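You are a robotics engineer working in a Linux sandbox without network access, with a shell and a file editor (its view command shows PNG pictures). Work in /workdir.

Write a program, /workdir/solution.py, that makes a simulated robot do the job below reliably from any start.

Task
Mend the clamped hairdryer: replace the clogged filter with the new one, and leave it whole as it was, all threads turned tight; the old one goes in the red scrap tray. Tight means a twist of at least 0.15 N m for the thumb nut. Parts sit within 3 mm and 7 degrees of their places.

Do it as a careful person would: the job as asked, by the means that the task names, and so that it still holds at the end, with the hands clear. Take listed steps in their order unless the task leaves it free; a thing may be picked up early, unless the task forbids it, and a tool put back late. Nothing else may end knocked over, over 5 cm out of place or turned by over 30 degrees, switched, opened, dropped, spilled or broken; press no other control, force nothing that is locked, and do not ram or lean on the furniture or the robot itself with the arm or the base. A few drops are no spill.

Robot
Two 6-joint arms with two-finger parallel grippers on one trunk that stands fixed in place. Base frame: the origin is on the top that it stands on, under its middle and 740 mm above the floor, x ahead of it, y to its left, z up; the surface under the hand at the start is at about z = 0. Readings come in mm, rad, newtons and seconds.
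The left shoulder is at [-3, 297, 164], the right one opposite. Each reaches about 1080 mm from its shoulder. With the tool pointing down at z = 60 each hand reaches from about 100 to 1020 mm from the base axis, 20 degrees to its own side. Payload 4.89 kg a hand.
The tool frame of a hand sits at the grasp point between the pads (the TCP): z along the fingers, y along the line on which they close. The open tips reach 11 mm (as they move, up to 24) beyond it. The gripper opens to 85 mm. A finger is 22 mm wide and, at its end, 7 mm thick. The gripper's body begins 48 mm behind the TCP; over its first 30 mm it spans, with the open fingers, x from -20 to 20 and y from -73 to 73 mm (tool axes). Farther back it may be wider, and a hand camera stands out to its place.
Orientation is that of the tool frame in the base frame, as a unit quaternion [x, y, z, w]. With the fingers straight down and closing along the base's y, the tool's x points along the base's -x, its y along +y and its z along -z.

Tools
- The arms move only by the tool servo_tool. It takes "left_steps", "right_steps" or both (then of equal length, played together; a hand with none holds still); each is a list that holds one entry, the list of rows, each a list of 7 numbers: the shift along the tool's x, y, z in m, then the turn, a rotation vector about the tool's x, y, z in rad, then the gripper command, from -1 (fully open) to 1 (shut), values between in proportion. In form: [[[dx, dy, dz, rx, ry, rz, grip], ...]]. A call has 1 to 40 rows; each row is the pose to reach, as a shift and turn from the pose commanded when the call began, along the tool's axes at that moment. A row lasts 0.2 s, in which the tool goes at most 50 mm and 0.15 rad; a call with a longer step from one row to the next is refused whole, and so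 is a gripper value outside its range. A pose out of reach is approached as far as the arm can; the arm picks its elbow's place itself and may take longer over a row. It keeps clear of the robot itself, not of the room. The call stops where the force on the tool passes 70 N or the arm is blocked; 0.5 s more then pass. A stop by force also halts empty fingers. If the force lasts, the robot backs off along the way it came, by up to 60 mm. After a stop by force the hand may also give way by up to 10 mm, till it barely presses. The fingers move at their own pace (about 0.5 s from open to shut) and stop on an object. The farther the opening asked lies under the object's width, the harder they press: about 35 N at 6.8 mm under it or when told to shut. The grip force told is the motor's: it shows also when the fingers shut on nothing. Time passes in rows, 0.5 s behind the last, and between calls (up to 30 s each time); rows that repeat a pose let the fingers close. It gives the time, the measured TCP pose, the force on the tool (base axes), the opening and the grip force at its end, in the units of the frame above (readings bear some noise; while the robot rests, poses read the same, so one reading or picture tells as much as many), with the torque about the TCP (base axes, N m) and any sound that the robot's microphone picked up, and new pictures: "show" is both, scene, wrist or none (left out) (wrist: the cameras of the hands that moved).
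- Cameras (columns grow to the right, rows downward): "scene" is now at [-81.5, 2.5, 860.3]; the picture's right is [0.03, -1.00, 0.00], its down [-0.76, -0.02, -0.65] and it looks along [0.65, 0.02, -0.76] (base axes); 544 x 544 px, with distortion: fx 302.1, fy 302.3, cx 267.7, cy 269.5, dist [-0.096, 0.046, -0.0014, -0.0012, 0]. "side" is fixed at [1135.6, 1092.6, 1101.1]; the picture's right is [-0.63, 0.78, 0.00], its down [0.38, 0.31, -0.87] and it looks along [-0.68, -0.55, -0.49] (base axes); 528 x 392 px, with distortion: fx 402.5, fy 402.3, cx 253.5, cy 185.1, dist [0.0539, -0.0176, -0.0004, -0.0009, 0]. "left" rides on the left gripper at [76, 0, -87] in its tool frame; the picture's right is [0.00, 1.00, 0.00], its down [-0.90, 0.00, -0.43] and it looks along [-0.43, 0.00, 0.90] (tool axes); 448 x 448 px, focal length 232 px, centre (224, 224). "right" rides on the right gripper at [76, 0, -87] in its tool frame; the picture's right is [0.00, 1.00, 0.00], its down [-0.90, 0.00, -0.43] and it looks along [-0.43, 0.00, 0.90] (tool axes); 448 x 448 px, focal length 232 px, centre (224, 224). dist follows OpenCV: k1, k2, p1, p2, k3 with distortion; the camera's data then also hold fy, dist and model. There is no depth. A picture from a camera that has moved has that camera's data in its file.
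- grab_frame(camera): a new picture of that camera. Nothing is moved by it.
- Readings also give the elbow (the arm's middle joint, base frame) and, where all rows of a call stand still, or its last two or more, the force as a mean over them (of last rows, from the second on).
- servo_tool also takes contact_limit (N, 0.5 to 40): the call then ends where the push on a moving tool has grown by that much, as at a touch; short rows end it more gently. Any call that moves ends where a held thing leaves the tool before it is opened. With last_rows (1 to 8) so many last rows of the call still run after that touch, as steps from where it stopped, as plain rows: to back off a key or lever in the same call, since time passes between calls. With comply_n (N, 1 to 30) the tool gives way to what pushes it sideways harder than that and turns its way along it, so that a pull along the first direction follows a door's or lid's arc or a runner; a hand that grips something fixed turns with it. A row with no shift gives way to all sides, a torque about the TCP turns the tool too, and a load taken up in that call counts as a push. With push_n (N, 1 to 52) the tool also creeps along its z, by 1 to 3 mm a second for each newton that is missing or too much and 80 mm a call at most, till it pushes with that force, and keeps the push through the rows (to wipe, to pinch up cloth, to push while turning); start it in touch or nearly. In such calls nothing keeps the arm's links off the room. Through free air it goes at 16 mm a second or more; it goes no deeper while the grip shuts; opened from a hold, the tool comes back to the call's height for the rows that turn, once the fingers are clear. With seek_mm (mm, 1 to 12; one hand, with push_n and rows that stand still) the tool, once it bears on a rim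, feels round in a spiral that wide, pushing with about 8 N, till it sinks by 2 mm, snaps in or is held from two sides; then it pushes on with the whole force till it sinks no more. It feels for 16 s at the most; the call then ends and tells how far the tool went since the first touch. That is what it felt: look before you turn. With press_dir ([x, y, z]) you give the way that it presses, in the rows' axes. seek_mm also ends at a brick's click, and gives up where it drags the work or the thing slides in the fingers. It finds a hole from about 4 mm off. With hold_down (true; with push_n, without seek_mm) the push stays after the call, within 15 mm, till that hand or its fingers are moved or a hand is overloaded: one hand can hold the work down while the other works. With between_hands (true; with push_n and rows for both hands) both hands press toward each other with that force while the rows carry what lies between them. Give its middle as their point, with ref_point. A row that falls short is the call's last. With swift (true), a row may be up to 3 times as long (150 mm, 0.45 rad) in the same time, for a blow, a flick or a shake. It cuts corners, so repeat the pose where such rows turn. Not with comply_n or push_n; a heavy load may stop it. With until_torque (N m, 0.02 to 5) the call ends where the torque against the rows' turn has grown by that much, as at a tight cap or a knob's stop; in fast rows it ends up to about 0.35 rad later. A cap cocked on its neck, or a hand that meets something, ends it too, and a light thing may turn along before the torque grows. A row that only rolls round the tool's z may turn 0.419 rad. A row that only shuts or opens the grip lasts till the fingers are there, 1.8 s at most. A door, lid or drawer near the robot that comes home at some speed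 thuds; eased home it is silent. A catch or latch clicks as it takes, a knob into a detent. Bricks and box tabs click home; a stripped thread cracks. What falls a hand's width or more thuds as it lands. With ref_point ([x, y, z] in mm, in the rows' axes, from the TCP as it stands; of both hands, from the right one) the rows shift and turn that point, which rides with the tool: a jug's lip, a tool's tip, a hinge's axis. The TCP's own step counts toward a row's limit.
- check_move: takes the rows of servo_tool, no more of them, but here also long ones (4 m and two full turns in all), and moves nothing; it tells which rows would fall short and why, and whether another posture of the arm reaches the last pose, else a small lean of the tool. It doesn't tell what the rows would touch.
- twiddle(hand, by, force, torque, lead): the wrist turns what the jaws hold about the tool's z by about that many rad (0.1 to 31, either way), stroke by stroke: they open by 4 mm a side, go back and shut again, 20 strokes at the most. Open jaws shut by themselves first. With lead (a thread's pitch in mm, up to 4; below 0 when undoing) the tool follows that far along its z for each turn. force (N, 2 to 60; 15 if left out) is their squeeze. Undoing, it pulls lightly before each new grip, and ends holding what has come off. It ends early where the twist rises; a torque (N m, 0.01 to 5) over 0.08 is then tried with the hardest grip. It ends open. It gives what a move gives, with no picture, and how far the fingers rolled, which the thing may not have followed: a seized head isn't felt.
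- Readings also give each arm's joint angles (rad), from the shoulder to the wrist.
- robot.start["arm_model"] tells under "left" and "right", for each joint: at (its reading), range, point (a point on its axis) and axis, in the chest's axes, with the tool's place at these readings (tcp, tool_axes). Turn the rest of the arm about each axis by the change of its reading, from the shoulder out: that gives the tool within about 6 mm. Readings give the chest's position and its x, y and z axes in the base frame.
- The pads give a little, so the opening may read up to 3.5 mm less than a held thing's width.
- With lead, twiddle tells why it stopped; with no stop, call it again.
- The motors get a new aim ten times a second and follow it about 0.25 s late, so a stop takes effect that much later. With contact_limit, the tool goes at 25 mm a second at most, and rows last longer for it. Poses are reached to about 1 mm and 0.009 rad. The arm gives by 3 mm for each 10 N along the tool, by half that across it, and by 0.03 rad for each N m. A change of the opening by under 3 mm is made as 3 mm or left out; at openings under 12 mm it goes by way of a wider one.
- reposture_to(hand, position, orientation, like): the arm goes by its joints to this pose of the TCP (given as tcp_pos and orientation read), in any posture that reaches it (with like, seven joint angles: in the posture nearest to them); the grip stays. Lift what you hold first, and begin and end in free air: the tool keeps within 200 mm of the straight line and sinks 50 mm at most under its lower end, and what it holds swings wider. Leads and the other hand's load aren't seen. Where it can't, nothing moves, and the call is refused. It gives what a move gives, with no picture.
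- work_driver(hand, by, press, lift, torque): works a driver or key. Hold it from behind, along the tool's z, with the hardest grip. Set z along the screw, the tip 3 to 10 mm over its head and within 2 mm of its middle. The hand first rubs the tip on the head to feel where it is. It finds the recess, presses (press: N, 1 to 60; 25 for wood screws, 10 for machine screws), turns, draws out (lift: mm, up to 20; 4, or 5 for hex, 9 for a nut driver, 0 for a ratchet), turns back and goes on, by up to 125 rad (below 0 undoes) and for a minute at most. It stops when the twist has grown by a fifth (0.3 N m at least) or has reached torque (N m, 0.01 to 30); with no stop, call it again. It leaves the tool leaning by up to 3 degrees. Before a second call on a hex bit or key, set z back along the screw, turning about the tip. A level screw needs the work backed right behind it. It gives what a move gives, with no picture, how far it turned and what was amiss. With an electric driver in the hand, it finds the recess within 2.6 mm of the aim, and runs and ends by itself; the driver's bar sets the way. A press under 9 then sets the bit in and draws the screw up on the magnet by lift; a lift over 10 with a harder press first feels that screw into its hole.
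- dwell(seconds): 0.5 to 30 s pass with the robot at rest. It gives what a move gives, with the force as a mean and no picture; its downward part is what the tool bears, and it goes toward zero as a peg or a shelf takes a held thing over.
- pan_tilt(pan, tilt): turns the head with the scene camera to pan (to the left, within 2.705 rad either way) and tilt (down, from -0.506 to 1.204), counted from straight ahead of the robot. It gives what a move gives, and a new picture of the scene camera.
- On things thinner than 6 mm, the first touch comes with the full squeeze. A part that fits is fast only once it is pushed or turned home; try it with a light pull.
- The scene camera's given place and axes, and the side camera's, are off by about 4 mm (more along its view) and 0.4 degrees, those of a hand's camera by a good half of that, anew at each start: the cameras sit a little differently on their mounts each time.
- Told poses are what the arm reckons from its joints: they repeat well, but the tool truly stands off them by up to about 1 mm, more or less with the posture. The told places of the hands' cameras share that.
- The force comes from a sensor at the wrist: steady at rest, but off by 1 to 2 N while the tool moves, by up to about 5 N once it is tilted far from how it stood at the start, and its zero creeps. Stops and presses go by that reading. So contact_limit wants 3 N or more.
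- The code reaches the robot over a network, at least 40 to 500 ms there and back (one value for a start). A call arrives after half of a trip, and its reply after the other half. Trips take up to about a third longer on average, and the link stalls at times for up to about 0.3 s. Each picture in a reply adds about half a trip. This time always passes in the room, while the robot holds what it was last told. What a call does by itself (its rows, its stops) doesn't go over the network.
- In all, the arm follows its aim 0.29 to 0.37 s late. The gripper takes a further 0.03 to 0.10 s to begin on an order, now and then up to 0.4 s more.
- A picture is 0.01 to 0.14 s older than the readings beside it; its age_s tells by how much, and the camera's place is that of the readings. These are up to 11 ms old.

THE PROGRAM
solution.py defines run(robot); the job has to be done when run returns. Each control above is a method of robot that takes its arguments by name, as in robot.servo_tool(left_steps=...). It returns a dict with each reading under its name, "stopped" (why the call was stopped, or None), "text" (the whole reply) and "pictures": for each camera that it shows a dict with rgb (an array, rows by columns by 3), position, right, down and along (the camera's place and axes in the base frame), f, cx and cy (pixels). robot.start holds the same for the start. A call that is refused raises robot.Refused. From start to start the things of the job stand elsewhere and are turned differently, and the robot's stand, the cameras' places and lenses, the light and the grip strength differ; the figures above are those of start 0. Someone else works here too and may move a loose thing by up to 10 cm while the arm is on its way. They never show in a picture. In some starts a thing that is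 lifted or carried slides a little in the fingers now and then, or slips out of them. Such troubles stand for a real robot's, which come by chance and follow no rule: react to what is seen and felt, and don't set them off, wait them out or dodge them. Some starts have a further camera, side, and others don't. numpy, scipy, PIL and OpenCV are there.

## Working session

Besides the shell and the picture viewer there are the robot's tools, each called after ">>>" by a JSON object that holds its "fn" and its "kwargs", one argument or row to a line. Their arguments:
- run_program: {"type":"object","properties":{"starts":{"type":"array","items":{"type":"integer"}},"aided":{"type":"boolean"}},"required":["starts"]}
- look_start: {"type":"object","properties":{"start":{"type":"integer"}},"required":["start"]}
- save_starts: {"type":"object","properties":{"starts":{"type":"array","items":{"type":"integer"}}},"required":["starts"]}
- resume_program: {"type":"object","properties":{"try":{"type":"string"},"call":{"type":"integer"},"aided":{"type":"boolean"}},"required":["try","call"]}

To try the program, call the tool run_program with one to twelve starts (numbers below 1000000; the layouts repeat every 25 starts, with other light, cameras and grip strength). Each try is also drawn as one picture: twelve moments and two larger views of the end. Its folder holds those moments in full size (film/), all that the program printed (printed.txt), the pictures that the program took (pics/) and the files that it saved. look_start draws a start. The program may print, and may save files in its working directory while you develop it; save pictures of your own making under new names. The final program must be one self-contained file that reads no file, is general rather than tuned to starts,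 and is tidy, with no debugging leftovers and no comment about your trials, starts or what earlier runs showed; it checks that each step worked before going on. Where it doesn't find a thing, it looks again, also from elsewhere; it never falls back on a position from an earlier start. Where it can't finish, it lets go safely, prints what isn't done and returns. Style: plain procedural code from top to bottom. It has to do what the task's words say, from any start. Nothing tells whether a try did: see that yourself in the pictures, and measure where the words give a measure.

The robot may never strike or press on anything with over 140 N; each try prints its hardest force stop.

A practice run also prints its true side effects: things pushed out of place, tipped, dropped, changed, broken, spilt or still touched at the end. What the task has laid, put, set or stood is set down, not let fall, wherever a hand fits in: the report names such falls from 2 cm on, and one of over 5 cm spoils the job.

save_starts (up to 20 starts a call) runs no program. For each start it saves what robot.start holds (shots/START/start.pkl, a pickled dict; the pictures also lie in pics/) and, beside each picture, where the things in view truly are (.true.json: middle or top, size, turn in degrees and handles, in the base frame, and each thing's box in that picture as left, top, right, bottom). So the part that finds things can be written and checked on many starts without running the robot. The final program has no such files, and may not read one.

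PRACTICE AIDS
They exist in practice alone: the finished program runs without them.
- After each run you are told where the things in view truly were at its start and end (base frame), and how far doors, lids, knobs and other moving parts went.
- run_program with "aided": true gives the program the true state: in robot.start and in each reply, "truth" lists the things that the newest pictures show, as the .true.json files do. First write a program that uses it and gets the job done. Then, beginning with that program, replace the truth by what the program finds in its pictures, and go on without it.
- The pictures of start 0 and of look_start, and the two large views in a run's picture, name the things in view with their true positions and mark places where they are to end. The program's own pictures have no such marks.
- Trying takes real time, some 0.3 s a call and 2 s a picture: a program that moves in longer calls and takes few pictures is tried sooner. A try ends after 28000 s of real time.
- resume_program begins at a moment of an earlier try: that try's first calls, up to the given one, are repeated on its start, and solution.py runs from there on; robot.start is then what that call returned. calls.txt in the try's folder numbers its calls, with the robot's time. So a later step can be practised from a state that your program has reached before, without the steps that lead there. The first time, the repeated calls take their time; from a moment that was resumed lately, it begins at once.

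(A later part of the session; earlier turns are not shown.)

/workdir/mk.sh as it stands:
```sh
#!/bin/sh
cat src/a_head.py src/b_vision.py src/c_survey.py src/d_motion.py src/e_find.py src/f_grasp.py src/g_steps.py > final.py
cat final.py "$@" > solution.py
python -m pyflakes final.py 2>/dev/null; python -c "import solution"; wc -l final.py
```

```bash
cd /workdir && cat src/c_survey.py src/d_motion.py
```

```text
# ---------------------------------------------------------------- the table in pictures

def clearance(mask):
    """How far each cell of a plan's mask lies inside it."""
    return CELL * cv2.distanceTransform(np.pad(mask, 1).astype(np.uint8), cv2.DIST_L2, 5)[1:-1, 1:-1]


def patches(mask, least, most=np.inf):
    """The connected patches of a plan's mask whose area lies between two bounds."""
    _, labels, sizes, _ = cv2.connectedComponentsWithStats(mask.astype(np.uint8), connectivity=4)
    areas = sizes[:, cv2.CC_STAT_AREA] * CELL ** 2
    return [labels == k for k in range(1, len(areas)) if least < areas[k] < most]


def hull(mask):
    corners = cv2.convexHull(cv2.findNonZero(mask.astype(np.uint8)))
    return cv2.fillConvexPoly(np.zeros(mask.shape, np.uint8), corners, 1) > 0


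def plan_values(plan, places, points):
    """What a plan, laid out on these places, holds at some points."""
    cells = np.round((points[..., :2] - places[0, 0, :2]) / CELL).astype(int)
    cells = np.clip(cells, 0, np.array(plan.shape) - 1)
    return plan[cells[..., 0], cells[..., 1]]


def bare_table(rgb, grey):
    """The cells of a plan that show the empty table top."""
    lightness, _, warmth = tones(cv2.GaussianBlur(rgb, (0, 0), 1.2), grey)
    slope = sum(cv2.Sobel(tone, -1, k, 1 - k, scale=1 / 8) ** 2 for tone in (lightness, warmth) for k in (0, 1))
    smooth = (slope < 0.025 ** 2) & (abs(lightness) < 0.6) & (abs(warmth) < 0.17)
    wide = np.any([np.zeros_like(smooth)] + patches(clearance(smooth) > 12, 40000), axis=0)
    return smooth & (clearance(~wide) < 16)


def read_leaflet(table, places, axis):
    """The foot of the leaflet's board: a long line with free table beyond it and none before it."""
    middles = grid((axis[0] - 190, axis[1]), (130, 180), 9).reshape(-1, 1, 3)
    before, beyond = grid((-36, 0), (27, 216), 27).reshape(-1, 3), grid((12, 0), (0, 180), 18).reshape(-1, 3)
    found = []
    for yaw in np.arange(-0.5, 0.51, 0.05):
        free = [plan_values(table, places, middles + spin(yaw).apply(strip)).mean(axis=1) for strip in (before, beyond)]
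        scores = free[1] - 2 * free[0]
        found.append(SimpleNamespace(middle=middles[scores.argmax(), 0], yaw=yaw, score=scores.max()))
    return max(found, key=lambda foot: foot.score)


def read_layout(view):
    """The table and the rough places of the things on it, from the head camera; None if any is missing."""
    places = grid((480, 0), (400, 800), CELL)
    rgb = colours(view, places)
    grey = np.median(colours(view, grid((530, 0), (130, 480), 10)), axis=(0, 1))
    _, redness, warmth = tones(rgb, grey)
    table = bare_table(rgb, grey)
    if table.sum() * CELL ** 2 < 150000:
        return None
    top = hull(table)

    red = clearance(cv2.morphologyEx((top & (redness > 0.3)).astype(np.uint8), cv2.MORPH_CLOSE, np.ones((7, 7))))
    dryer = places[(redness > 0.25) & (clearance(red < 48) > 70) & (clearance(~top) < 100)]
    spares = [places[patch].mean(axis=0) for patch in patches(warmth < -0.35, 1200, 5000)
              if clearance(top)[patch].min() > 20]
    if red.max() < 52 or len(dryer) * CELL ** 2 < 1500 or not spares:
        return None
    axis = np.median(dryer, axis=0)
    axis = (axis + (view.eye - axis) * HANDLE_HEIGHT / view.eye[2])[:2]
    return SimpleNamespace(
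        places=places, room=clearance(table), inland=clearance(top), axis=axis,
        scrap=places[red > red.max() - 6].mean(axis=0), spare=min(spares, key=lambda place: distance(place, axis)),
        leaflet=read_leaflet(table, places, axis))


def read_tray(view, kind, guess, half):
    """A tray's middle and turn, from its rim near a guess; None if it doesn't show."""
    x, y, z = *(TRAY_HALF - 1), TRAY_RIMS[kind]
    rim = join([line((-x + 18, side * y, z), (x - 18, side * y, z), 10) for side in (-1, 1)]
               + [line((side * x, -y + 18, z), (side * x, y - 18, z), 8) for side in (-1, 1)])
    places = grid(guess, half, 3.0)
    redness, lightness = (tones(colours(view, places + TRAY_FLOOR * UP), view.grey)[k] for k in (1, 0))
    places = places[redness > 0.25] if kind == "scrap" else places[(lightness > 0) | (redness < -0.25)]
    if len(places) == 0:
        return None
    place, _, yaw = max(((*best_place(view, turned(rim, spin(yaw)), places), yaw)
                         for yaw in np.arange(-np.pi / 2, np.pi / 2, 0.06)), key=lambda found: found[1])

    def score(offsets):
        return edge_score(view, turned(rim, spin(yaw + offsets[3])), place + offsets[:3])[0]

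    offsets = climb(score, (1, 1, 0, 0.02))
    return SimpleNamespace(middle=place + offsets[:3], yaw=yaw + offsets[3]) if score(offsets) > 0.4 else None


def read_handle(views, axis):
    """The direction from the dryer's axis in which all views show its red handle."""
    yaws = np.arange(0, 2 * np.pi, 0.03)
    points = np.array([*axis, 0]) + np.stack([arc(radius, HANDLE_HEIGHT + 10, yaws)[0] for radius in (50, 65, 80)])
    red = np.mean([tones(colours(view, points), view.grey)[1] > 0.3 for view in views], axis=(0, 1))
    return np.angle(np.sum(red ** 4 * np.exp(1j * yaws)))


# ---------------------------------------------------------------- moving

def command(job, control, **arguments):
    """Call a control of the robot, keep its readings, and tell why it stopped early, if it did."""
    job.state = getattr(job.robot, control)(**arguments)
    return job.state["stopped"]


def servo(job, hand, rows, **options):
    return command(job, "servo_tool", **{hand + "_steps": [np.asarray(rows, float).tolist()]}, **options)


def look(job, hand):
    return make_view(job.robot.grab_frame(camera=hand)["pictures"][hand], job.mounts[hand], job.greys.get(hand))


def tool_pose(job, hand):
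    return np.array(job.state[hand + "_tcp_pos"], float), Rotation.from_quat(job.state[hand + "_orientation"])


def attitude(yaw, lean):
    """Fingers down, turned about the vertical, then leaned so that the hand's camera rises."""
    return spin(yaw) * FINGERS_DOWN * Rotation.from_rotvec([0, lean, 0])


def tool_angles(job, hand):
    """The hand's yaw, counted on past half a turn as the wrist is wound, and its lean."""
    joints = job.state[hand + "_joint angles"]
    wound = SIDE[hand] * (joints[6] - joints[0])
    turn = tool_pose(job, hand)[1]
    x, y, _ = turn.apply([0, 1, 0])
    yaw = wound + wrap(np.arctan2(-x, y) - wound)
    return yaw, (attitude(yaw, 0).inv() * turn).as_rotvec()[1]


def grip_value(opening):
    return 1 - 2 * opening / 85


def tip_reach(opening):
    """How far the fingertips stand beyond the TCP."""
    return np.interp(opening, [10, 27, 40, 52, 60, 70, 85], [24.2, 23.7, 22.5, 20.6, 18.8, 16.0, 10.9])


def stroke(job, hand, place, yaw, lean, step, **options):
    """One call's worth of the straight way to a pose; tells why it stopped and whether that was all the way."""
    start, turn = tool_pose(job, hand)
    start_yaw = tool_angles(job, hand)[0]
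    slant, end_slant = (attitude(start_yaw, 0).inv() * turn).as_rotvec(), np.array([0, lean, 0])
    angle = np.hypot(yaw - start_yaw, np.linalg.norm(end_slant - slant))
    count = int(max(np.linalg.norm(place - start) / step, angle / 0.14)) + 1
    rows = []
    for share in np.arange(1, count + 1)[:40 if angle < 2.5 else 18] / count:
        aim = attitude(start_yaw + share * (yaw - start_yaw), 0) * Rotation.from_rotvec(slant + share * (end_slant - slant))
        rows.append([*turn.apply(share * (place - start) / 1000, inverse=True), *(turn.inv() * aim).as_rotvec(),
                     grip_value(job.openings[hand])])
    return servo(job, hand, rows, **options), len(rows) == count


def glide(job, hand, place, yaw, lean, step, touch=None):
    """Move the tool straight toward a pose. With a touch in newtons, tell whether such a push ended the move."""
    options = {"contact_limit": touch} if touch else {}
    for _ in range(12):
        stopped, last = stroke(job, hand, np.asarray(place, float), yaw, lean, step, **options)
        if stopped and "left the tool" in stopped:
            if job.held and hand == job.hand:
                check_hold(job)
        elif stopped and touch:
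            return True
        elif stopped:
            raise Blocked(f"the {hand} hand was stopped: {stopped}")
        elif last:
            break
    return False


def move(job, hand, place, yaw=0.0, lean=0.0, step=35.0, touch=None):
    """Glide to a pose and, unless a touch ends the move, make sure that the tool got there."""
    if glide(job, hand, place, yaw, lean, step, touch):
        return True
    reached, turn = tool_pose(job, hand)
    if np.linalg.norm(reached - place) > 5 or (turn.inv() * attitude(yaw, lean)).magnitude() > 0.08:
        raise Blocked(f"the {hand} hand did not reach its aim")
    return False


def settle(job, hand, place, yaw=0.0, lean=0.0):
    """Take out what a move leaves of its way."""
    for _ in range(3):
        if np.linalg.norm(tool_pose(job, hand)[0] - place) > 0.3:
            move(job, hand, place, yaw, lean)


def set_fingers(job, hand, opening, rows=2):
    """Open or shut the fingers to a width, gradually if over many rows."""
    widths = np.linspace(job.openings[hand], opening, rows)[1:]
    job.openings[hand] = opening
    servo(job, hand, [[0, 0, 0, 0, 0, 0, grip_value(width)] for width in [*widths, opening]])


def gate(place, turn):
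    """Where the line of the fingers through a low place meets the carrying height."""
    ahead = turn.apply(UP)
    return place + max(CARRY_HEIGHT - place[2], 0) / min(ahead[2], -0.5) * ahead


def rise(job, hand, height=TRAVEL_HEIGHT):
    """Draw the hand back along its fingers from the table, then straight up to a height."""
    yaw, lean = tool_angles(job, hand)
    place = gate(*tool_pose(job, hand))
    for aim, step in ((place, 15), ([*place[:2], height], 30)):
        if tool_pose(job, hand)[0][2] < aim[2] - 2:
            glide(job, hand, aim, yaw, lean, 6 if job.held else step)


def stand_up(job, hand):
    """Raise a hand to the height at which it passes over the dryer, with its fingers pointing down."""
    rise(job, hand)
    yaw, lean = tool_angles(job, hand)
    if abs(lean) > 0.1:
        glide(job, hand, tool_pose(job, hand)[0], yaw, 0.0, 30)


def rest(job, hand):
    """Take a hand out of the way, high up on its own side."""
    stand_up(job, hand)
    aside = max(290, SIDE[hand] * job.axis[1] + 270)
    place = np.array([job.axis[0], SIDE[hand] * aside, 390])
    if np.linalg.norm(tool_pose(job, hand)[0] - place) > 20:
        move(job, hand, place)


def travel(job, hand, place, yaw=0.0, height=TRAVEL_HEIGHT):
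    """Bring a hand over a place, above everything on the table, with the other hand out of its way."""
    if hand != job.hand:
        rest(job, OTHER[hand])
        job.hand = hand
    stand_up(job, hand)
    move(job, hand, [*place[:2], height], yaw, step=45)


def swing(hand, place):
    """The turn of the arm's first joint when its wrist is over a place; below zero it is outward."""
    ahead, left, _ = np.moveaxis(place - SHOULDERS[hand], -1, 0)
    return np.arctan2(-SIDE[hand] * left, ahead) - np.arcsin(np.minimum(133 / np.hypot(ahead, left), 1))


def within_reach(hand, place, height=TRAVEL_HEIGHT):
    """A place for the hand, drawn in so far that the elbow stays bent and the upper arm high."""
    shoulder = SHOULDERS[hand]
    farthest = np.hypot(100 + np.sqrt(STRETCH ** 2 - (height + 242 - shoulder[2]) ** 2), 133)
    return shoulder[:2] + (place[:2] - shoulder[:2]) * min(1, farthest / distance(place, shoulder))


def look_from(job, hand, place, yaw=0.0, height=TRAVEL_HEIGHT):
    travel(job, hand, within_reach(hand, place, height), yaw, height)
    return look(job, hand)
```

```bash
cd /workdir && cat src/e_find.py src/f_grasp.py
```

```text
# ---------------------------------------------------------------- finding things

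def survey(job):
    """Find the table and the things on it with the head camera, looking again if something is hidden."""
    picture = job.robot.start["pictures"]["scene"]
    for pan, down in ((0.0, 0.85), (0.25, 0.95), (-0.25, 0.75), (None, None)):
        layout = read_layout(make_view(picture))
        if layout:
            break
        if pan is None:
            raise Trouble("the dryer, the scrap tray and the new filter are not all in sight")
        for hand, side in SIDE.items():
            move(job, hand, [400, side * 340, 480])
        command(job, "pan_tilt", pan=pan, tilt=down)
        picture = job.state["pictures"]["scene"]
    job.layout, job.axis = layout, layout.axis
    job.poses[NEW] = make_pose(layout.spare + (TRAY_FLOOR + PARTS[NEW].height / 2) * UP)
    job.trays = {"scrap": SimpleNamespace(middle=layout.scrap, yaw=0.0),
                 "spares": SimpleNamespace(middle=layout.spare, yaw=0.0)}


def spot_nut(job, hand):
    """Find the nut on the dryer from above, and note the table's colour in this hand's camera."""
    for shift in ((20, 0), (70, -70), (70, 70), (0, -110), (0, 110)):
        view = look_from(job, hand, job.axis + shift, height=300)
        places = grid(view.eye + (40, 0, 0), (120, 260), 10)
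        view.grey = np.median(colours(view, places[plan_values(job.layout.room, job.layout.places, places) > 15]), axis=0)
        job.greys[hand] = view.grey
        for nut in guess_poses(view, NUT, job.axis, 88, [PARTS[NUT].seat], [UPRIGHT])[:3]:
            cover = make_pose(nut.middle - 22 * UP)
            if nut.score > 0.45 and looks_like(view, COVER, cover):
                return nut.middle[:2]
    raise Trouble("the thumb nut is not in sight on the dryer")


def calibrate(job, hand):
    """Work out from several views of the nut where the dryer's axis is and how the hand's camera sits."""
    face = join([circle(radius) for radius in PARTS[NUT].rings])
    for _ in range(3):
        top = np.array([*spot_nut(job, hand), NUT_TOP])
        sightings = []
        for shift, yaw, height in (((0, 0), 0, 300), ((0, 0), 1.57, 240), ((50, 60), 0, 240), ((50, -60), 0, 240),
                                   ((0, 0), -1.57, 240), ((0, 0), 0, 218)):
            view = look_from(job, hand, top[:2] + shift, yaw, height)
            place, score = centre_edges(view, face, top, 14)
            if score > 0.45:
                sightings.append((view, project(view, place)))

        def misfit(guess):
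            errors = [project(camera_pose(view.picture, guess[:6]), guess[6:]) - pixel for view, pixel in sightings]
            return np.concatenate([np.ravel(errors) / 0.2, guess[:3] / 3, guess[3:6] / 0.005, [(guess[8] - NUT_TOP) / 0.4]])

        fit = least_squares(misfit, np.array([0, 0, 0, 0, 0, 0, *top]))
        if len(sightings) >= 5 and abs(fit.fun).max() < 5:
            job.mounts[hand], job.axis = fit.x[:6], fit.x[6:8]
            job.studs[hand] = np.array([*job.axis, STUD_TOP])
            job.handle = read_handle([view for view, _ in sightings], job.axis)
            return
    raise Trouble(f"the {hand} camera's views of the thumb nut do not agree")


def note_stud(job, hand):
    """Measure anew where the tip of the stud stands for this hand, as the dryer gives a little in its clamp."""
    view = look_from(job, hand, job.axis + (55, 0))
    stud, score = centre_edges(view, circle(STUD_RADIUS), job.studs[hand], 3.2)
    if score > 0.66:
        job.studs[hand] = stud


def note_trays(job, view, place):
    """Measure anew the trays that stand near a place."""
    for kind, tray in job.trays.items():
        if distance(tray.middle, place) < 200:
            job.trays[kind] = read_tray(view, kind, tray.middle, 111) or tray


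def on_dryer(job, pose):
    return distance(pose.middle, job.axis) < 45 and pose.middle[2] > 145


def on_stud(job, pose):
    return on_dryer(job, pose) and distance(pose.middle, job.axis) < 3 and tilt(pose.turn) < 0.25


def home_pose(job, name):
    return make_pose([*job.axis, PARTS[name].seat + PARTS[name].height / 2])


def at_home(job, name, pose):
    return on_stud(job, pose) and abs(pose.middle[2] - home_pose(job, name).middle[2]) < 2.2


def in_tray(job, kind, place, margin=0.0):
    tray = job.trays[kind]
    return outside_rectangle(into_frame(place, tray.middle, tray.yaw), TRAY_HALF) < -margin


def off_plate(job, points):
    return outside_rectangle(into_frame(points, job.axis, job.handle)[..., :2] - PLATE_MIDDLE, PLATE_HALF)


def laid(job, name, pose, slack):
    """A pose that is within a slack of resting squarely on what is under it, made exactly so."""
    lean, hinge = tilt(pose.turn), np.cross(UP, pose.turn.apply(UP))
    square = np.pi / 2 * np.round(lean / (np.pi / 2))
    turn = Rotation.from_rotvec((square - lean) * hinge / max(np.linalg.norm(hinge), 1e-9)) * pose.turn
    if on_dryer(job, pose):
        floor = PARTS[name].seat
    elif any(in_tray(job, kind, pose.middle) for kind in job.trays):
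        floor = TRAY_FLOOR
    else:
        floor = PLATE_TOP if off_plate(job, pose.middle) < 0 else 0.0
    height = floor + rest_height(name, turn)
    if abs(square - lean) < slack and abs(height - pose.middle[2]) < 36 * slack:
        return make_pose([*pose.middle[:2], height], turn, pose.score)
    return make_pose(pose.middle, turn, pose.score) if on_stud(job, pose) else pose


def hand_for(job, place):
    return "left" if place[1] > job.axis[1] else "right"


def in_plain_sight(job, middle, eye):
    """Whether the line from an eye to a place on the table keeps well clear of the dryer."""
    return middle[2] > 145 or dryer_gap(job, np.linspace(middle, eye, 20)[3:]).min() > 12


def may_hover(job, hand, place):
    """Whether a hand can look down from over a place, clear of the leaflet and of its own shoulder."""
    foot = job.layout.leaflet
    return into_frame(np.array([*place[:2], 0]), foot.middle, foot.yaw)[0] > -90 and distance(place, SHOULDERS[hand]) > 270


def view_from_aside(job, hand, middle, views):
    """A further picture of a place, from where it is not hidden and apart from the given views."""
    def merit(place):
        eye = np.array([*place, TRAVEL_HEIGHT]) + FINGERS_DOWN.apply(CAMERA)
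        return (may_hover(job, hand, place), all(distance(eye, view.eye) > 55 for view in views),
                in_plain_sight(job, middle, eye))

    shifts = [(0, 0), (76, 0)] + [point[:2] + (76, 0) for radius in (65, 130) for point in circle(radius, count=8)[0]]
    return look_from(job, hand, max((within_reach(hand, middle[:2] + shift) for shift in shifts), key=merit))


def close_views(job, hand, name, middle):
    """Pictures of a place on the table from close above and from two sides, as far as the hand has room."""
    place, views, yaws = np.array([*middle[:2], 2 * PARTS[name].radius + 42]), [], []
    for yaw in YAWS:
        if (len(views) < 2 and all(abs(wrap(yaw - other)) > 1.2 for other in yaws)
                and hand_room(job, hand, name, place, yaw, 0, 85, 85) > 10):
            job.openings[hand] = 85.0
            travel(job, hand, place, yaw)
            move(job, hand, place, yaw, step=25)
            views.append(look(job, hand))
            yaws.append(yaw)
    return views


def confirm(job, name, views, pose):
    """Fit a guess to the pictures; None unless it is this part, clearly seen."""
    fitted = refine(views, name, pose)
    pose = which_way_up(views, name, fitted)
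    if pose is not fitted:
        pose = refine(views, name, pose)
    sunk = rest_height(name, pose.turn) - pose.middle[2]
    if pose.score < 0.42 or sunk > 9 or not any(looks_like(view, name, pose) for view in views):
        return None
    if name in (OLD, SCREEN):
        lift = (PARTS[name].height - PARTS[SCREEN].height) / 2 * pose.turn.apply(UP)
        hub = turned(circle(PARTS[SCREEN].rings[2], PARTS[SCREEN].height / 2), pose.turn)
        has_hub = np.mean([edge_score(view, hub, pose.middle + lift)[0] for view in views]) > 0.35
        if tilt(pose.turn) < 1 and has_hub != (name == SCREEN):
            return None
    pose.views = views
    return pose


def likely_places(job, name, guesses):
    """The three best guesses that lie apart from each other, on the table and not on another part."""
    layout, chosen = job.layout, []
    taken = [(pose.middle, PARTS[other].radius + 5) for other, pose in job.poses.items()
             if other != name and not on_dryer(job, pose)]
    for guess in guesses:
        if (guess.score > 0.33 and len(chosen) < 3 and all(distance(guess.middle, place) > apart for place, apart in taken)
                and leaflet_gap(job, guess.middle) > -10 and plan_values(layout.inland, layout.places, guess.middle) > 0):
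            chosen.append(guess)
            taken.append((guess.middle, 20))
    return chosen


def two_views(job, hand, place, views):
    """Complete some pictures of a place to two that show it from different sides."""
    views = [view for view in views if in_plain_sight(job, place, view.eye)][:2]
    while len(views) < 2:
        views.append(view_from_aside(job, hand, place, views))
    return views


def sight(job, name, hand, middle, half, floors, groups):
    """Look down on a place for a part that rests at one of these heights: first for it flat, then in any way."""
    first = look_from(job, hand, middle)
    for guess in likely_places(job, name, guess_poses(first, name, middle, half, floors, groups[0])):
        if guess.score > 0.42:
            pose = confirm(job, name, two_views(job, hand, guess.middle, [first]), guess)
            if pose and pose.score > (0.47 if name == COVER else 0.55):
                return pose
    for guess in likely_places(job, name, guess_poses(first, name, middle, half, floors, sum(groups, []))):
        views = [] if on_dryer(job, guess) else close_views(job, hand, name, guess.middle)
        views = two_views(job, hand, guess.middle, views + [first])
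        rivals = [confirm(job, name, pair, seed) for pair in (views, views[::-1]) for turns in groups
                  for seed in guess_poses(pair[0], name, guess.middle, 0, floors, turns)[:3]]
        if any(rivals):
            return max(filter(None, rivals), key=lambda rival: rival.score)
    return None


def find(job, name, hand):
    """Find a part: where it was last, then all over the table. On the dryer it is looked for with this hand."""
    last, layout, groups = job.poses[name].middle, job.layout, resting_turns(name)
    places = [place for place in grid(job.axis + (50, 0), (300, 700), 150).reshape(-1, 3)
              if plan_values(layout.inland, layout.places, place - (70, 0, 0)) > 0
              and may_hover(job, hand_for(job, place), place) and swing(hand_for(job, place), place) > -0.8]
    searches = [(hand_for(job, place), place, 132, [TRAY_FLOOR - 1], groups)
                for place in [last] + sorted(places, key=lambda place: distance(place, last))]
    searches.insert(0 if distance(last, job.axis) < 70 and last[2] > 145 else 1,
                    (hand, job.axis, 44, np.arange(PARTS[name].seat, STUD_TOP + 4, 8), groups[:2]))
    for search in searches:
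        pose = sight(job, name, *search)
        if pose:
            job.poses[name] = pose
            return pose
    raise Trouble(f"the {name} is nowhere in sight")


# ---------------------------------------------------------------- room for the hand

def dryer_gap(job, points, top=NUT_TOP):
    """How far points keep from the dryer, built up to a height, and from its stud and clamp."""
    local = into_frame(points, job.axis, job.handle)
    gaps = []
    for start, end, radius in DRYER_RODS:
        way = np.subtract(end, start)
        share = np.clip((local - start) @ way / (way @ way), 0, 1)
        gaps.append(np.linalg.norm(local - start - share[..., None] * way, axis=-1) - radius)
    stud = np.maximum(distance(points, job.axis) - STUD_RADIUS, points[..., 2] - STUD_TOP)
    return np.minimum(np.maximum(np.min(gaps, axis=0), points[..., 2] - top), stud)


def leaflet_gap(job, points):
    """How far points keep from the leaflet, whose board leans back toward the robot."""
    foot = job.layout.leaflet
    ahead, across, height = np.moveaxis(into_frame(points, foot.middle, foot.yaw), -1, 0)
    off_board = ahead * np.cos(LEAFLET_LEAN) + height * np.sin(LEAFLET_LEAN)
    return np.max([off_board, height - LEAFLET_HEIGHT, abs(across) - 320], axis=0)


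def gap(job, name, points):
    """How far points keep from everything but one part."""
    height = points[..., 2]
    gaps = [height, dryer_gap(job, points, PARTS[name].seat if on_dryer(job, job.poses[name]) else NUT_TOP),
            leaflet_gap(job, points), np.maximum(off_plate(job, points), height - PLATE_TOP)]
    for kind, tray in job.trays.items():
        rim = outside_rectangle(into_frame(points, tray.middle, tray.yaw), TRAY_HALF)
        gaps += [np.maximum(rim, height - TRAY_FLOOR), np.maximum(abs(rim + 2) - 3, height - TRAY_RIMS[kind])]
    for other, pose in job.poses.items():
        if other != name and not on_dryer(job, pose):
            top = pose.middle[2] + rest_height(other, pose.turn)
            gaps.append(np.maximum(distance(points, pose.middle) - PARTS[other].radius - 2, height - top))
    return np.min(gaps, axis=0)


def hand_balls(hand, place, turn, opening, width):
    """Middles and radii of balls that fill the hand, its camera and its wrist, as the fingers shut to a width."""
    tip, side = tip_reach(width), opening / 2
    finger = [(x, y + 3.5, tip - 3.5, 3.5) for x in (-7.5, 0, 7.5) for y in np.linspace(side, width / 2, 3)]
    finger += [(-5, side + 5, tip - 14, 6), (5, side + 5, tip - 14, 6), (0, side + 9, tip - 30, 12),
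               (0, side + 14, -30, 16), (0, 53, -63, 20), (0, 20, -63, 20)]
    balls = np.array(finger + [(x, -y, z, radius) for x, y, z, radius in finger] + [
        (0, 0, -110, 42), (0, 0, -170, 46), (0, 0, -242, 62), (*CAMERA, 28), (45, 0, -105, 28)])
    middles = place + turn.apply(balls[:, :3])
    wrist, arm = middles[-3], spin(-SIDE[hand] * swing(hand, middles[-3]))
    outward = arm.apply([0, SIDE[hand], 0])
    housing = wrist + 100 * SIDE[hand] * np.cross(outward, turn.apply(UP))
    return np.vstack([middles, housing, housing + 127 * outward]), np.append(balls[:, 3], [62, 62])


def hand_room(job, hand, name, place, yaw, lean, opening, width):
    """How far the hand keeps from other things in a pose and on its way out; far below zero if out of reach."""
    turn = attitude(yaw, lean)
    way = np.linspace(place, gate(place, turn), 4)
    way = np.vstack([way, np.linspace(way[-1], [*way[-1, :2], TRAVEL_HEIGHT], 5)[1:]])
    rooms = []
    for part_of_way in (way[:3], way[3:]):
        balls, radii = hand_balls(hand, part_of_way[0], turn, opening, width)
        balls = balls + (part_of_way - part_of_way[0])[:, None]
        spans = np.linalg.norm(balls[:, -1] - SHOULDERS[hand], axis=1)
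        wound = SIDE[hand] * yaw + swing(hand, balls[0, -2])
        if abs(wound) > 2.95 or spans.min() < FOLD or spans.max() > STRETCH + 20:
            return -np.inf
        rooms.append((gap(job, name, balls) - radii).min())
    return min(rooms)


def passes_low(job, place, turn):
    """Whether the hand and its part have room over a place at every height down to the carrying height."""
    name = job.held.name
    width, place = 2 * PARTS[name].radius, np.array([*place[:2], CARRY_HEIGHT])
    balls, radii = hand_balls(job.hand, place, turn, width, width)
    balls = np.vstack([balls, place + turn.apply([[-20, 0, 17], [20, 0, 17]])])
    column = np.outer(np.arange(0, TRAVEL_HEIGHT - CARRY_HEIGHT, 20), UP)
    return (gap(job, name, balls + column[:, None]) - np.append(radii, [10, 10])).min() > 18


def righting_lean(name, axis):
    """The hand's lean that stands a part, with this axis in the tool frame, most nearly upright; and the tilt left."""
    choices = []
    for sense in (1,) if name == COVER else (1, -1):
        needed = np.arctan2(sense * axis[0], -sense * axis[2])
        lean = np.clip(needed, -0.4, 1.0) if abs(needed) > 0.12 else 0.0
        choices.append((lean, abs(needed - lean)))
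    return min(choices, key=lambda choice: choice[1])


def plan_grasps(job, hand, name, pose):
    """The ways to take a part across its rim with room for the hand, the plainest first."""
    part, axis = PARTS[name], pose.turn.apply(UP)
    if on_stud(job, pose):
        return [SimpleNamespace(place=pose.middle + part.reach * UP, yaw=0.0, lean=0.0, opening=2 * part.radius + 14)]
    width = part.shut if name in FOAM else 2 * part.radius
    if np.hypot(axis[0], axis[1]) < 0.12:
        yaws, middle = YAWS, pose.middle
    else:
        yaws, middle = wrap(np.arctan2(axis[1], axis[0]) + np.array([0, np.pi])), pose.middle - 2.5 * UP
    grasps = []
    for yaw, lean in product(yaws, (0.0, -0.25, 0.25, -0.5, 0.5, 0.75, 1.0)):
        turn = attitude(yaw, lean)
        cost = 6 * abs(lean) + 0.4 * abs(yaw) + 10 * righting_lean(name, turn.apply(axis, inverse=True))[1]
        for back, spare in ((0, 14), (0, 8), (3, 14), (3, 8), (6, 8)):
            place, opening = middle - (part.reach + back) * turn.apply(UP), 2 * part.radius + spare
            room = hand_room(job, hand, name, place, yaw, lean, opening, width)
            if room > -5:
                grasps.append(SimpleNamespace(place=place, yaw=yaw, lean=lean, opening=opening,
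                                              cost=cost + 0.4 * back - 0.1 * spare + 5 * max(0, 1 - room)))
    return sorted(grasps, key=lambda grasp: grasp.cost)


def parking_costs(job, hand, name):
    """The free places on a hand's side of the table, and how awkward each is to reach."""
    layout = job.layout
    places = layout.places[layout.room > 45]
    places = places[(SIDE[hand] * (places[:, 1] - job.axis[1]) > 0) & (dryer_gap(job, places + HANDLE_HEIGHT * UP) > 100)
                    & (into_frame(places, layout.leaflet.middle, layout.leaflet.yaw)[:, 0] > 30) & (leaflet_gap(job, places) > 90)]
    for kind in job.trays:
        places = places[~in_tray(job, kind, places, -55)]
    for other, pose in job.poses.items():
        places = places if other == name else places[distance(places, pose.middle) > 95]
    cramped = np.maximum(0, 90 - plan_values(layout.room, layout.places, places))
    brink = np.maximum(0, 130 - plan_values(layout.inland, layout.places, places))
    outward = np.maximum(0, -0.2 - swing(hand, places))
    return places, 0.4 * distance(places, job.axis) + 3 * (cramped + brink) + 1000 * outward


def roomier_hand(job):
    """The hand on whose side three parts are set aside more easily."""
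    def awkwardness(hand):
        places, costs = parking_costs(job, hand, NUT)
        for _ in range(2):
            if len(places):
                apart = distance(places, places[costs.argmin()]) > 95
                places, costs = places[apart], costs[apart]
        return costs.min(initial=np.inf)

    return min(SIDE, key=awkwardness)
```

```bash
cd /workdir && cat src/g_steps.py dev.py stage.py lg.sh
```

```text
# ---------------------------------------------------------------- taking and putting

def held_pose(job, view=None):
    """Where the held part is: as it was taken or, given a view, as that shows it."""
    place, turn = tool_pose(job, job.hand)
    name = job.held.name
    pose = make_pose(place + turn.apply(job.held.middle), turn * job.held.turn)
    if view is None:
        return pose
    squeeze = job.state[job.hand + "_width"] / (2 * PARTS[name].radius) if name in FOAM else 1.0
    scale = turn.as_matrix() @ np.diag([1, squeeze, 1]) @ turn.as_matrix().T
    points, tangents = outline(name, pose, view.eye)
    edges = points @ scale, tangents @ scale
    shifts = np.stack(np.meshgrid(np.arange(-10, 10.1), [-1, 0, 1], np.arange(-4, 12.1)), axis=-1).reshape(-1, 3)
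    middle, score = best_place(view, edges, pose.middle + turn.apply(shifts))
    level, level_score = centre_edges(view, edges, pose.middle, 2.4)
    if level_score > score - 0.08:
        middle, score = level, level_score
    return make_pose(middle, pose.turn, score)


def check_hold(job):
    """Make sure that the part is still between the fingers, and note where it fell if not."""
    name, hand = job.held.name, job.hand
    if name in FOAM:
        holds = job.state[hand + "_grip_force"] > 0.9 or held_pose(job, look(job, hand)).score > 0.45
    else:
        holds = job.state[hand + "_width"] > PARTS[name].shut + 3
    if not holds:
        job.poses[name], job.held = held_pose(job), None
        raise Mishap("it slipped out of the fingers")


def taking_hand(job, name, pose, over_dryer):
    """The given hand for a part on the dryer; else the hand on the part's side, unless only the other has room."""
    if on_dryer(job, pose):
        return over_dryer
    near, pose = hand_for(job, pose.middle), laid(job, name, pose, 0.22)
    return near if plan_grasps(job, near, name, pose) else OTHER[near]


def choose_grasp(job, hand, name, pose):
    """The plainest grasp or, after the fingers have met something, another."""
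    grasps = plan_grasps(job, hand, name, pose)
    if not grasps:
        raise Mishap("the hand has no room to take it where it lies")
    return grasps[min(7 * job.bumps, len(grasps) - 1)]


def approach(job, hand, grasp, from_above):
    """Bring the open hand in line with a grasp, a little short of it."""
    turn = attitude(grasp.yaw, grasp.lean)
    short = grasp.place - 40 * turn.apply(UP)
    job.openings[hand] = grasp.opening
    if from_above:
        entry = gate(short, turn)
        travel(job, hand, entry, grasp.yaw)
        if grasp.lean:
            move(job, hand, [*entry[:2], TRAVEL_HEIGHT], grasp.yaw, grasp.lean)
        move(job, hand, entry, grasp.yaw, grasp.lean, step=25)
    move(job, hand, short, grasp.yaw, grasp.lean, step=15)


def reach_for(job, hand, name, pose):
    """Put the open fingers round a part, and tell its pose as seen from close by."""
    views = pose.views
    if not on_dryer(job, pose):
        note_trays(job, views[0], pose.middle)
    pose = laid(job, name, pose, 0.1 if on_dryer(job, pose) else 0.22)
    first = choose_grasp(job, hand, name, pose)
    approach(job, hand, first, True)

    view = look(job, hand)
    pose = recentre(view, name, pose, 6)
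    pose = pose.score > 0.3 and confirm(job, name, [view, *views], pose)
    if not pose:
        raise Mishap("it is no longer where it was seen")
    pose = recentre(view, name, laid(job, name, pose, 0.1), 2.4)
    grasp = choose_grasp(job, hand, name, pose)
    approach(job, hand, grasp, abs(grasp.yaw - first.yaw) + abs(grasp.lean - first.lean) > 0.3)
    if not move(job, hand, grasp.place, grasp.yaw, grasp.lean, step=4, touch=5):
        settle(job, hand, grasp.place, grasp.yaw, grasp.lean)
        return pose
    place, turn = tool_pose(job, hand)
    if np.linalg.norm(place - grasp.place) > 2.5:
        raise Blocked("the fingers met something on the way")
    move(job, hand, place - 1.5 * turn.apply(UP), grasp.yaw, grasp.lean)
    return pose


def note_held(job, hand, name, pose):
    place, turn = tool_pose(job, hand)
    middle = turn.apply(pose.middle - place, inverse=True) * (1, 0, 1)
    job.held = SimpleNamespace(name=name, middle=middle, turn=turn.inv() * pose.turn)


def clearing_height(job):
    """The height of the TCP at which the held part passes over the stud."""
    return STUD_TOP + 11 + job.held.middle[2] + rest_height(job.held.name, FINGERS_DOWN * job.held.turn)


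def lift(job):
    """Raise the held part off the stud or the table."""
    middle = held_pose(job).middle
    rise(job, job.hand, clearing_height(job) if middle[2] > 145 else CARRY_HEIGHT)
    check_hold(job)


def carry(job, aim, yaw=0.0, lean=0.0):
    """Bring the lifted part over a place, low over the table and high only where something is in the way."""
    hand, high = job.hand, clearing_height(job)
    way, angles = np.linspace(tool_pose(job, hand)[0][:2], aim[:2], 40), tool_angles(job, hand)
    low = np.array([passes_low(job, point, FINGERS_DOWN) for point in way])
    for k, end in ((0, angles), (-1, (yaw, lean))):
        low[k] = all(passes_low(job, way[k], attitude(*between)) for between in np.linspace(end, (0, 0), 9))
    corners = [(*way[k], CARRY_HEIGHT if low[k] else high) for k in (0, -1)]
    if not low.all():
        first, last = np.flatnonzero(~low)[[0, -1]]
        up = [(*way[first - 1], height) for height in (CARRY_HEIGHT, high)] if low[0] else []
        down = [(*way[last + 1], height) for height in (high, CARRY_HEIGHT)] if low[-1] else []
        corners[1:1] = up + down
    for corner, turning in [(corners[0], angles), *product(corners, [(0, 0)]), (corners[-1], (yaw, lean))]:
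        place, turn = tool_pose(job, hand)
        if np.linalg.norm(place - corner) > 3 or (turn.inv() * attitude(*turning)).magnitude() > 0.05:
            move(job, hand, corner, *turning, step=30)
            check_hold(job)


def pick(job, hand, name, pose):
    """Take a part and lift it clear."""
    pose = reach_for(job, hand, name, pose)
    if recentre(look(job, hand), name, pose, 3).score < 0.25:
        raise Mishap("it is no longer where it was seen")
    if name in FOAM:
        set_fingers(job, hand, PARTS[name].shut, rows=16)
        command(job, "dwell", seconds=1.5)
    else:
        set_fingers(job, hand, PARTS[name].shut)
    note_held(job, hand, name, pose)
    lift(job)


def release(job):
    """Open the fingers where they are and draw the hand back."""
    name = job.held.name
    job.poses[name], job.held = held_pose(job), None
    set_fingers(job, job.hand, 2 * PARTS[name].radius + 12, rows=4)
    rise(job, job.hand)


def standing_aim(job, place, yaw, lean):
    """Where the TCP is when the held part touches down on a place."""
    turn = attitude(yaw, lean)
    return place + rest_height(job.held.name, turn * job.held.turn) * UP - turn.apply(job.held.middle)


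def set_down(job, place, yaw=0.0, lean=0.0):
    """Carry the held part to a place and lower it until it touches."""
    aim = standing_aim(job, place, yaw, lean)
    entry = gate(aim, attitude(yaw, lean))
    carry(job, entry, yaw, lean)
    if lean:
        move(job, job.hand, entry, yaw, lean, step=25)
    move(job, job.hand, aim + 20 * UP, yaw, lean, step=20)
    check_hold(job)
    move(job, job.hand, aim - 3 * UP, yaw, lean, step=1.5, touch=3)
    release(job)


def park(job, righting=True):
    """Stand the held part on a free place; if righting, as nearly upright as the hand can lean."""
    name, hand = job.held.name, job.hand
    lean = righting_lean(name, job.held.turn.apply(UP))[0] if righting else 0.0
    width = 2 * PARTS[name].radius
    places, costs = parking_costs(job, hand, name)
    for place, yaw in product(places[costs.argsort()][200 * job.bumps::40], YAWS):
        if hand_room(job, hand, name, standing_aim(job, place, yaw, lean), yaw, lean, width + 12, width) > -3:
            return set_down(job, place, yaw, lean)
    raise Blocked("there is no free place for it")


def let_go(job):
    """Leave the working hand empty and clear of the work."""
    for _ in range(3):
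        try:
            if job.held:
                lift(job)
                park(job, righting=False)
            if job.hand:
                stand_up(job, job.hand)
            return
        except Mishap as mishap:
            print(f"While letting go: {mishap}.")
    raise Trouble(f"the {job.hand} hand cannot be drawn clear")


def put_on_stud(job):
    """Thread the held part onto the stud and lower it as far as it goes."""
    name, hand = job.held.name, job.hand
    part = PARTS[name]
    carry(job, job.studs[hand] - (held_pose(job).middle - tool_pose(job, hand)[0]))
    pose = held_pose(job, look(job, hand))
    if pose.score < 0.3:
        raise Mishap("it does not sit straight between the fingers")
    over = job.studs[hand] + (part.height / 2 + 4) * UP - (pose.middle - tool_pose(job, hand)[0])
    seated = over[2] - (STUD_TOP + 4 - part.seat)
    move(job, hand, over, step=8)
    settle(job, hand, over)
    for _ in range(2):
        move(job, hand, [*tool_pose(job, hand)[0][:2], seated - 2], step=1.5, touch=3)
        if tool_pose(job, hand)[0][2] > seated + 3:
            servo(job, hand, [[0, 0, 0, 0, 0, 0, grip_value(job.openings[hand])]] * 5,
                  push_n=3 if name in FOAM else 6, seek_mm=5)
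        if tool_pose(job, hand)[0][2] < seated + (NUT_LEAD_IN if name == NUT else 4):
            return
    raise Mishap("its hole did not find the stud")


def is_square(job):
    """Whether the held part stands upright in a hand whose fingers point down."""
    return job.held.turn.apply(UP)[2] < -0.99


# ---------------------------------------------------------------- the thumb nut

def turn_nut(job, hand, way):
    """Turn the nut on (way 1) or off (way -1) for a while; tell why the turning ended."""
    job.held = None
    stopped = command(job, "twiddle", hand=hand, by=31 * way, force=20, lead=1.0 * way, torque=0.3 if way > 0 else 0.6)
    width = job.state[hand + "_width"]
    if width < 2 * PARTS[NUT].radius + 2 and width > PARTS[NUT].shut + 3:
        job.openings[hand] = PARTS[NUT].shut
        note_held(job, hand, NUT, make_pose(tool_pose(job, hand)[0] - PARTS[NUT].reach * UP))
    else:
        job.openings[hand] = 2 * PARTS[NUT].radius + 14
    return stopped or ""


def resists(job, hand):
    """Try the nut with a firm grip and a slow turn: does it bear a twist of 0.22 N m?"""
    set_fingers(job, hand, PARTS[NUT].shut)
    grip = grip_value(job.openings[hand])
    stopped = servo(job, hand, [[0, 0, 0, 0, 0, 0.012 * k, grip] for k in range(1, 41)], until_torque=0.22)
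    set_fingers(job, hand, 2 * PARTS[NUT].radius + 14)
    return "torque" in (stopped or "")


# ---------------------------------------------------------------- the steps
# Each looks for its part, returns True if it is where it belongs, and otherwise brings it nearer to that.

def take_bearings(job, name):
    survey(job)
    for hand, kind in (("left", "scrap"), ("right", "spares")):
        calibrate(job, hand)
        place = job.trays[kind].middle
        note_trays(job, look_from(job, hand, place + (60, 0, 0)), place)
    job.poses.update({part: home_pose(job, part) for part in (name, COVER, SCREEN, OLD)})
    job.main = roomier_hand(job)
    return True


def set_aside(job, name):
    pose = find(job, name, job.main)
    if not on_dryer(job, pose) and not in_tray(job, "scrap", pose.middle):
        return True
    if name == NUT and on_stud(job, pose):
        reach_for(job, job.main, NUT, pose)
        turn_nut(job, job.main, -1)
        if not job.held:
            return False
        lift(job)
    else:
        pick(job, taking_hand(job, name, pose, job.main), name, pose)
    park(job)
    return False


def scrap(job, name):
    pose = find(job, name, "left")
    tray = job.trays["scrap"].middle
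    note_trays(job, look_from(job, "left", tray + (60, 0, 0)), tray)
    if in_tray(job, "scrap", pose.middle, 24) and pose.middle[2] < 22:
        return True
    hand = taking_hand(job, name, pose, "left")
    pick(job, hand, name, pose)
    if not is_square(job):
        park(job)
    elif hand == "left":
        set_down(job, job.trays["scrap"].middle + TRAY_FLOOR * UP)
    else:
        # The right arm cannot reach down into the scrap tray, so it hands the filter over by way of the stud.
        put_on_stud(job)
        release(job)
    return False


def mount(job, name, pose):
    """Take a part and lower it over the stud; one that lay askew is set down upright instead."""
    hand = taking_hand(job, name, pose, job.hand)
    note_stud(job, hand)
    pick(job, hand, name, pose)
    if is_square(job):
        put_on_stud(job)
    else:
        park(job)


def fit(job, name):
    pose = find(job, name, job.hand)
    if at_home(job, name, pose):
        return True
    mount(job, name, pose)
    if job.held:
        release(job)
    return False


def screw_on(job, name):
    pose = find(job, name, job.hand)
    if on_stud(job, pose):
        reach_for(job, job.hand, name, pose)
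        if job.nut_stopped and at_home(job, name, pose):
            job.nut_stopped = resists(job, job.hand)
            return job.nut_stopped
        if job.nut_stopped:
            turn_nut(job, job.hand, -1)
            job.nut_stopped = False
            if job.held:
                raise Mishap("it jammed before it was home")
            return False
    else:
        mount(job, name, pose)
        if not job.held:
            return False
        job.poses[name] = held_pose(job)
    job.nut_stopped = "twist" in turn_nut(job, job.hand, 1)
    return False


def persist(job, step, name):
    """Repeat a step until it finds its work done."""
    job.bumps = mishaps = 0
    for _ in range(24):
        try:
            if step(job, name):
                return
            job.bumps = 0
        except Mishap as mishap:
            print(f"The {name}: {mishap}.")
            let_go(job)
            job.bumps, mishaps = job.bumps + isinstance(mishap, Blocked), mishaps + 1
            if mishaps == 9:
                break
    raise Trouble(f"the {name} would not go where it belongs")


STEPS = (
    ("find the dryer and the trays", take_bearings, NUT),
    ("undo the thumb nut", set_aside, NUT),
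    ("take off the intake cover", set_aside, COVER),
    ("take off the lint screen", set_aside, SCREEN),
    ("put the clogged filter in the scrap tray", scrap, OLD),
    ("fit the new filter", fit, NEW),
    ("refit the lint screen", fit, SCREEN),
    ("refit the intake cover", fit, COVER),
    ("screw the thumb nut tight", screw_on, NUT),
    ("see that the clogged filter is still in the scrap tray", scrap, OLD),
)


def run(robot):
    job = SimpleNamespace(
        robot=robot, state=robot.start, hand=None, held=None, nut_stopped=False, bumps=0,
        poses={}, greys={}, studs={},
        mounts={hand: np.zeros(6) for hand in SIDE}, openings={hand: 85.0 for hand in SIDE})
    to_do = list(STEPS)
    try:
        while to_do:
            persist(job, *to_do[0][1:])
            to_do.pop(0)
    except (Mishap, Trouble, robot.Refused) as trouble:
        print(f"Stopped: {trouble}.")
    try:
        let_go(job)
        if job.hand:
            rest(job, job.hand)
    except (Mishap, Trouble, robot.Refused) as trouble:
        print(f"The hands could not be drawn clear: {trouble}.")
    print("Not done: " + "; ".join(step[0] for step in to_do) + "." if to_do else "The hairdryer is mended.")


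# ======== development hooks
import pickle as _pk, time as _tm, traceback as _tb
np.set_printoptions(precision=1, suppress=True, linewidth=200)
_D = SimpleNamespace(pics=[], f=None, truth=None, job=None)
def _log(*a):
    if _D.f is None: _D.f = open('dev.txt', 'w')
    print('%6.1f' % (_D.job.state['time'] if _D.job else 0), *a, file=_D.f, flush=True)
def _tru(name):
    for t in _D.truth or []:
        if t['name'] == name: return t
def _err(name, pose):
    t = _tru(name)
    s = '%s tilt %.1f sc %.2f' % (pose.middle, np.degrees(tilt(pose.turn)), pose.score)
    return s + (' ERR %s ttilt %s' % (pose.middle - t['centre'], t['tilt']) if t and 'centre' in t else '')
def look(job, hand):
    r = job.robot.grab_frame(camera=hand); _D.truth = r.get('truth'); _D.job = job
    p = r['pictures'][hand]
    _D.pics.append(dict(cam=hand, pic=p, mount=job.mounts[hand], grey=job.greys.get(hand), truth=_D.truth, t=job.state['time'],
                        tcp=job.state[hand + '_tcp_pos'], ori=job.state[hand + '_orientation'], w=job.state[hand + '_width'], held=job.held and job.held.name))
    return make_view(p, job.mounts[hand], job.greys.get(hand))
def _wrap(name, after):
    f = globals()[name]
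    def g(*a, **k):
        r = f(*a, **k); after(r, *a, **k); return r
    globals()[name] = g
def _cmd(r, job, control, **k):
    _D.job = job; job.calls = getattr(job, 'calls', 0) + 1
    if r or control == 'twiddle' or 'seek_mm' in k or 'until_torque' in k:
        h = k.get('hand') or ('left' if 'left_steps' in k else 'right'); s = job.state
        _log('   ', control, h, np.array(s[h + '_tcp_pos']), 'F', s[h + '_wrist_force'], 'T', s[h + '_torque'], 'w', s[h + '_width'], s[h + '_grip_force'], 'seek' * ('seek_mm' in k), (r or '')[:90])
_wrap('command', _cmd)
_wrap('find', lambda r, job, name, hand: _log('find', name, 'pic', len(_D.pics) - 1, _err(name, r)))
_wrap('confirm', lambda r, job, name, views, pose: r is None and _log('  reject', name, 'pic', len(_D.pics) - 1, _err(name, pose)))
_wrap('held_pose', lambda r, job, view=None: view is not None and _log('  held', job.held.name, 'pic', len(_D.pics) - 1, 'slide', r.middle - held_pose(job).middle, 'w', job.state[job.hand + '_width'], job.state[job.hand + '_grip_force'], _err(job.held.name, r)))
_wrap('centre_edges', lambda r, view, edges, guess, half: half == 3.2 and _log('  stud', r[0], 'off', r[0] - guess, '%.2f' % r[1]))
_wrap('calibrate', lambda r, job, hand: _log('cal', hand, job.mounts[hand][:3], np.degrees(job.mounts[hand][3:]), job.axis, 'handle %.0f' % np.degrees(job.handle), (_tru('clamped hairdryer') or {}).get('yaw'), (_tru(NUT) or {}).get('centre')))
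_wrap('read_tray', lambda r, view, kind, guess, half: _log('  tray', kind, r and (r.middle[:2], round(np.degrees(r.yaw))), [(t.get('centre'), t['yaw']) for t in _D.truth or [] if kind in t['name']]))
_wrap('plan_grasps', lambda r, job, hand, name, pose: _log('  grasps', hand, len(r), r and 'yaw %.2f lean %.2f open %.0f z %.1f cost %.1f' % (r[0].yaw, r[0].lean, r[0].opening, r[0].place[2], getattr(r[0], 'cost', 0))))
_wrap('recentre', lambda r, view, name, pose, half: _log('  recheck', half, name, 'pic', len(_D.pics) - 1, r.middle - pose.middle, _err(name, r)))
_wrap('set_down', lambda r, job, place, yaw=0, lean=0: _log('  set down', job.hand, place, 'yaw %.2f lean %.2f' % (yaw, lean), 'swing %.2f' % swing(job.hand, place)))
_move = move
def move(job, hand, place, yaw=0.0, lean=0.0, **k):
    try: return _move(job, hand, place, yaw, lean, **k)
    except Blocked:
        _log('  BLOCKED', np.array(place), '%.2f %.2f' % (yaw, lean), 'at', tool_pose(job, hand)[0], '%.2f %.2f' % tool_angles(job, hand), job.state[hand + '_joint angles'], job.state['text'][:200].replace('\n', ' ')); raise
_print = print
def print(*a, **k):
    if 'file' not in k and _D.job: _log('PRINT', *a)
    _print(*a, **k)
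_run = run
def run(robot):
    t0 = _tm.time()
    try: _run(robot)
    except Exception: _print(_tb.format_exc()[-900:])
    _print('pics', len(_D.pics), 'real %.0f cpu %.0f' % (_tm.time() - t0, _tm.process_time()), 'sim %.0f' % _D.job.state['time'])
    _pk.dump(_D.pics, open('pics.pkl', 'wb'))


# ======== staged mishaps (aided tries only): lay parts askew to exercise the recovery
_STAGE = SimpleNamespace(done=set(), force=None)
_PLANS = [{NUT: 1.0, COVER: 1.5}, {SCREEN: 1.5, NEW: 1.0, COVER: 1.0}, {NUT: 1.5, OLD: 1.5, NEW: 1.5}, {SCREEN: 1.0, COVER: 1.5, NUT: 1.0}]
_plan_grasps, _pick = plan_grasps, pick
def plan_grasps(job, hand, name, pose):
    g = _plan_grasps(job, hand, name, pose)
    return [x for x in g if x.lean == _STAGE.force] or g if _STAGE.force is not None else g
def pick(job, hand, name, pose):
    plan = _PLANS[int(abs(job.robot.start['left_tcp_pos'][0]) * 10) % len(_PLANS)] if job.robot.start.get('truth') else {}
    if name not in plan or name in _STAGE.done or (on_dryer(job, pose) and name != OLD):
        return _pick(job, hand, name, pose)
    _STAGE.force = -0.5
    try: _pick(job, hand, name, pose)
    finally: _STAGE.force = None
    _STAGE.done.add(name); lean = plan[name]; w = 2 * PARTS[name].radius
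    places, costs = parking_costs(job, hand, name)
    for place, yaw in product(places[costs.argsort()][::40], YAWS):
        aim = standing_aim(job, place, yaw, lean)
        if lean > 1.2: aim[2] = max(aim[2], 62)
        if hand_room(job, hand, name, aim, yaw, lean, w + 12, w) > -3: break
    else:
        _log('STAGE no place'); return
    _log('STAGE', name, lean, aim, yaw, 'tilt', np.degrees(tilt(attitude(yaw, lean) * job.held.turn)))
    g = gate(aim, attitude(yaw, lean)); carry(job, g, yaw, lean); move(job, hand, g, yaw, lean); move(job, hand, aim + 8 * UP, yaw, lean, step=10)
    move(job, hand, aim, yaw, lean, step=3, touch=4); release(job)
    raise Mishap('staged')
#!/bin/sh
# compact dev log
sed -e 's/stopped in row [0-9]* ([a-z]* hand): //' -e 's/the force on the tool changed by as much as was asked.*/TOUCH/' -e 's/servo_tool/sv/' -e 's/ T \[[^]]*\]//' -e 's/  */ /g' -e 's/\[ /[/g' -e 's/ \]/]/g' -e 's/thumb nut/nut/;s/intake cover/cover/;s/lint screen/screen/;s/clogged filter/old/;s/new filter/new/' runs/$1/dev.txt | cut -c1-${2:-150}
```

```bash
cd /workdir && ./mk.sh dev.py stage.py && ls runs | tail -5
```

```text
1404 final.py
017_start1
017_start2
017_start3
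017_start6
017_start7
```

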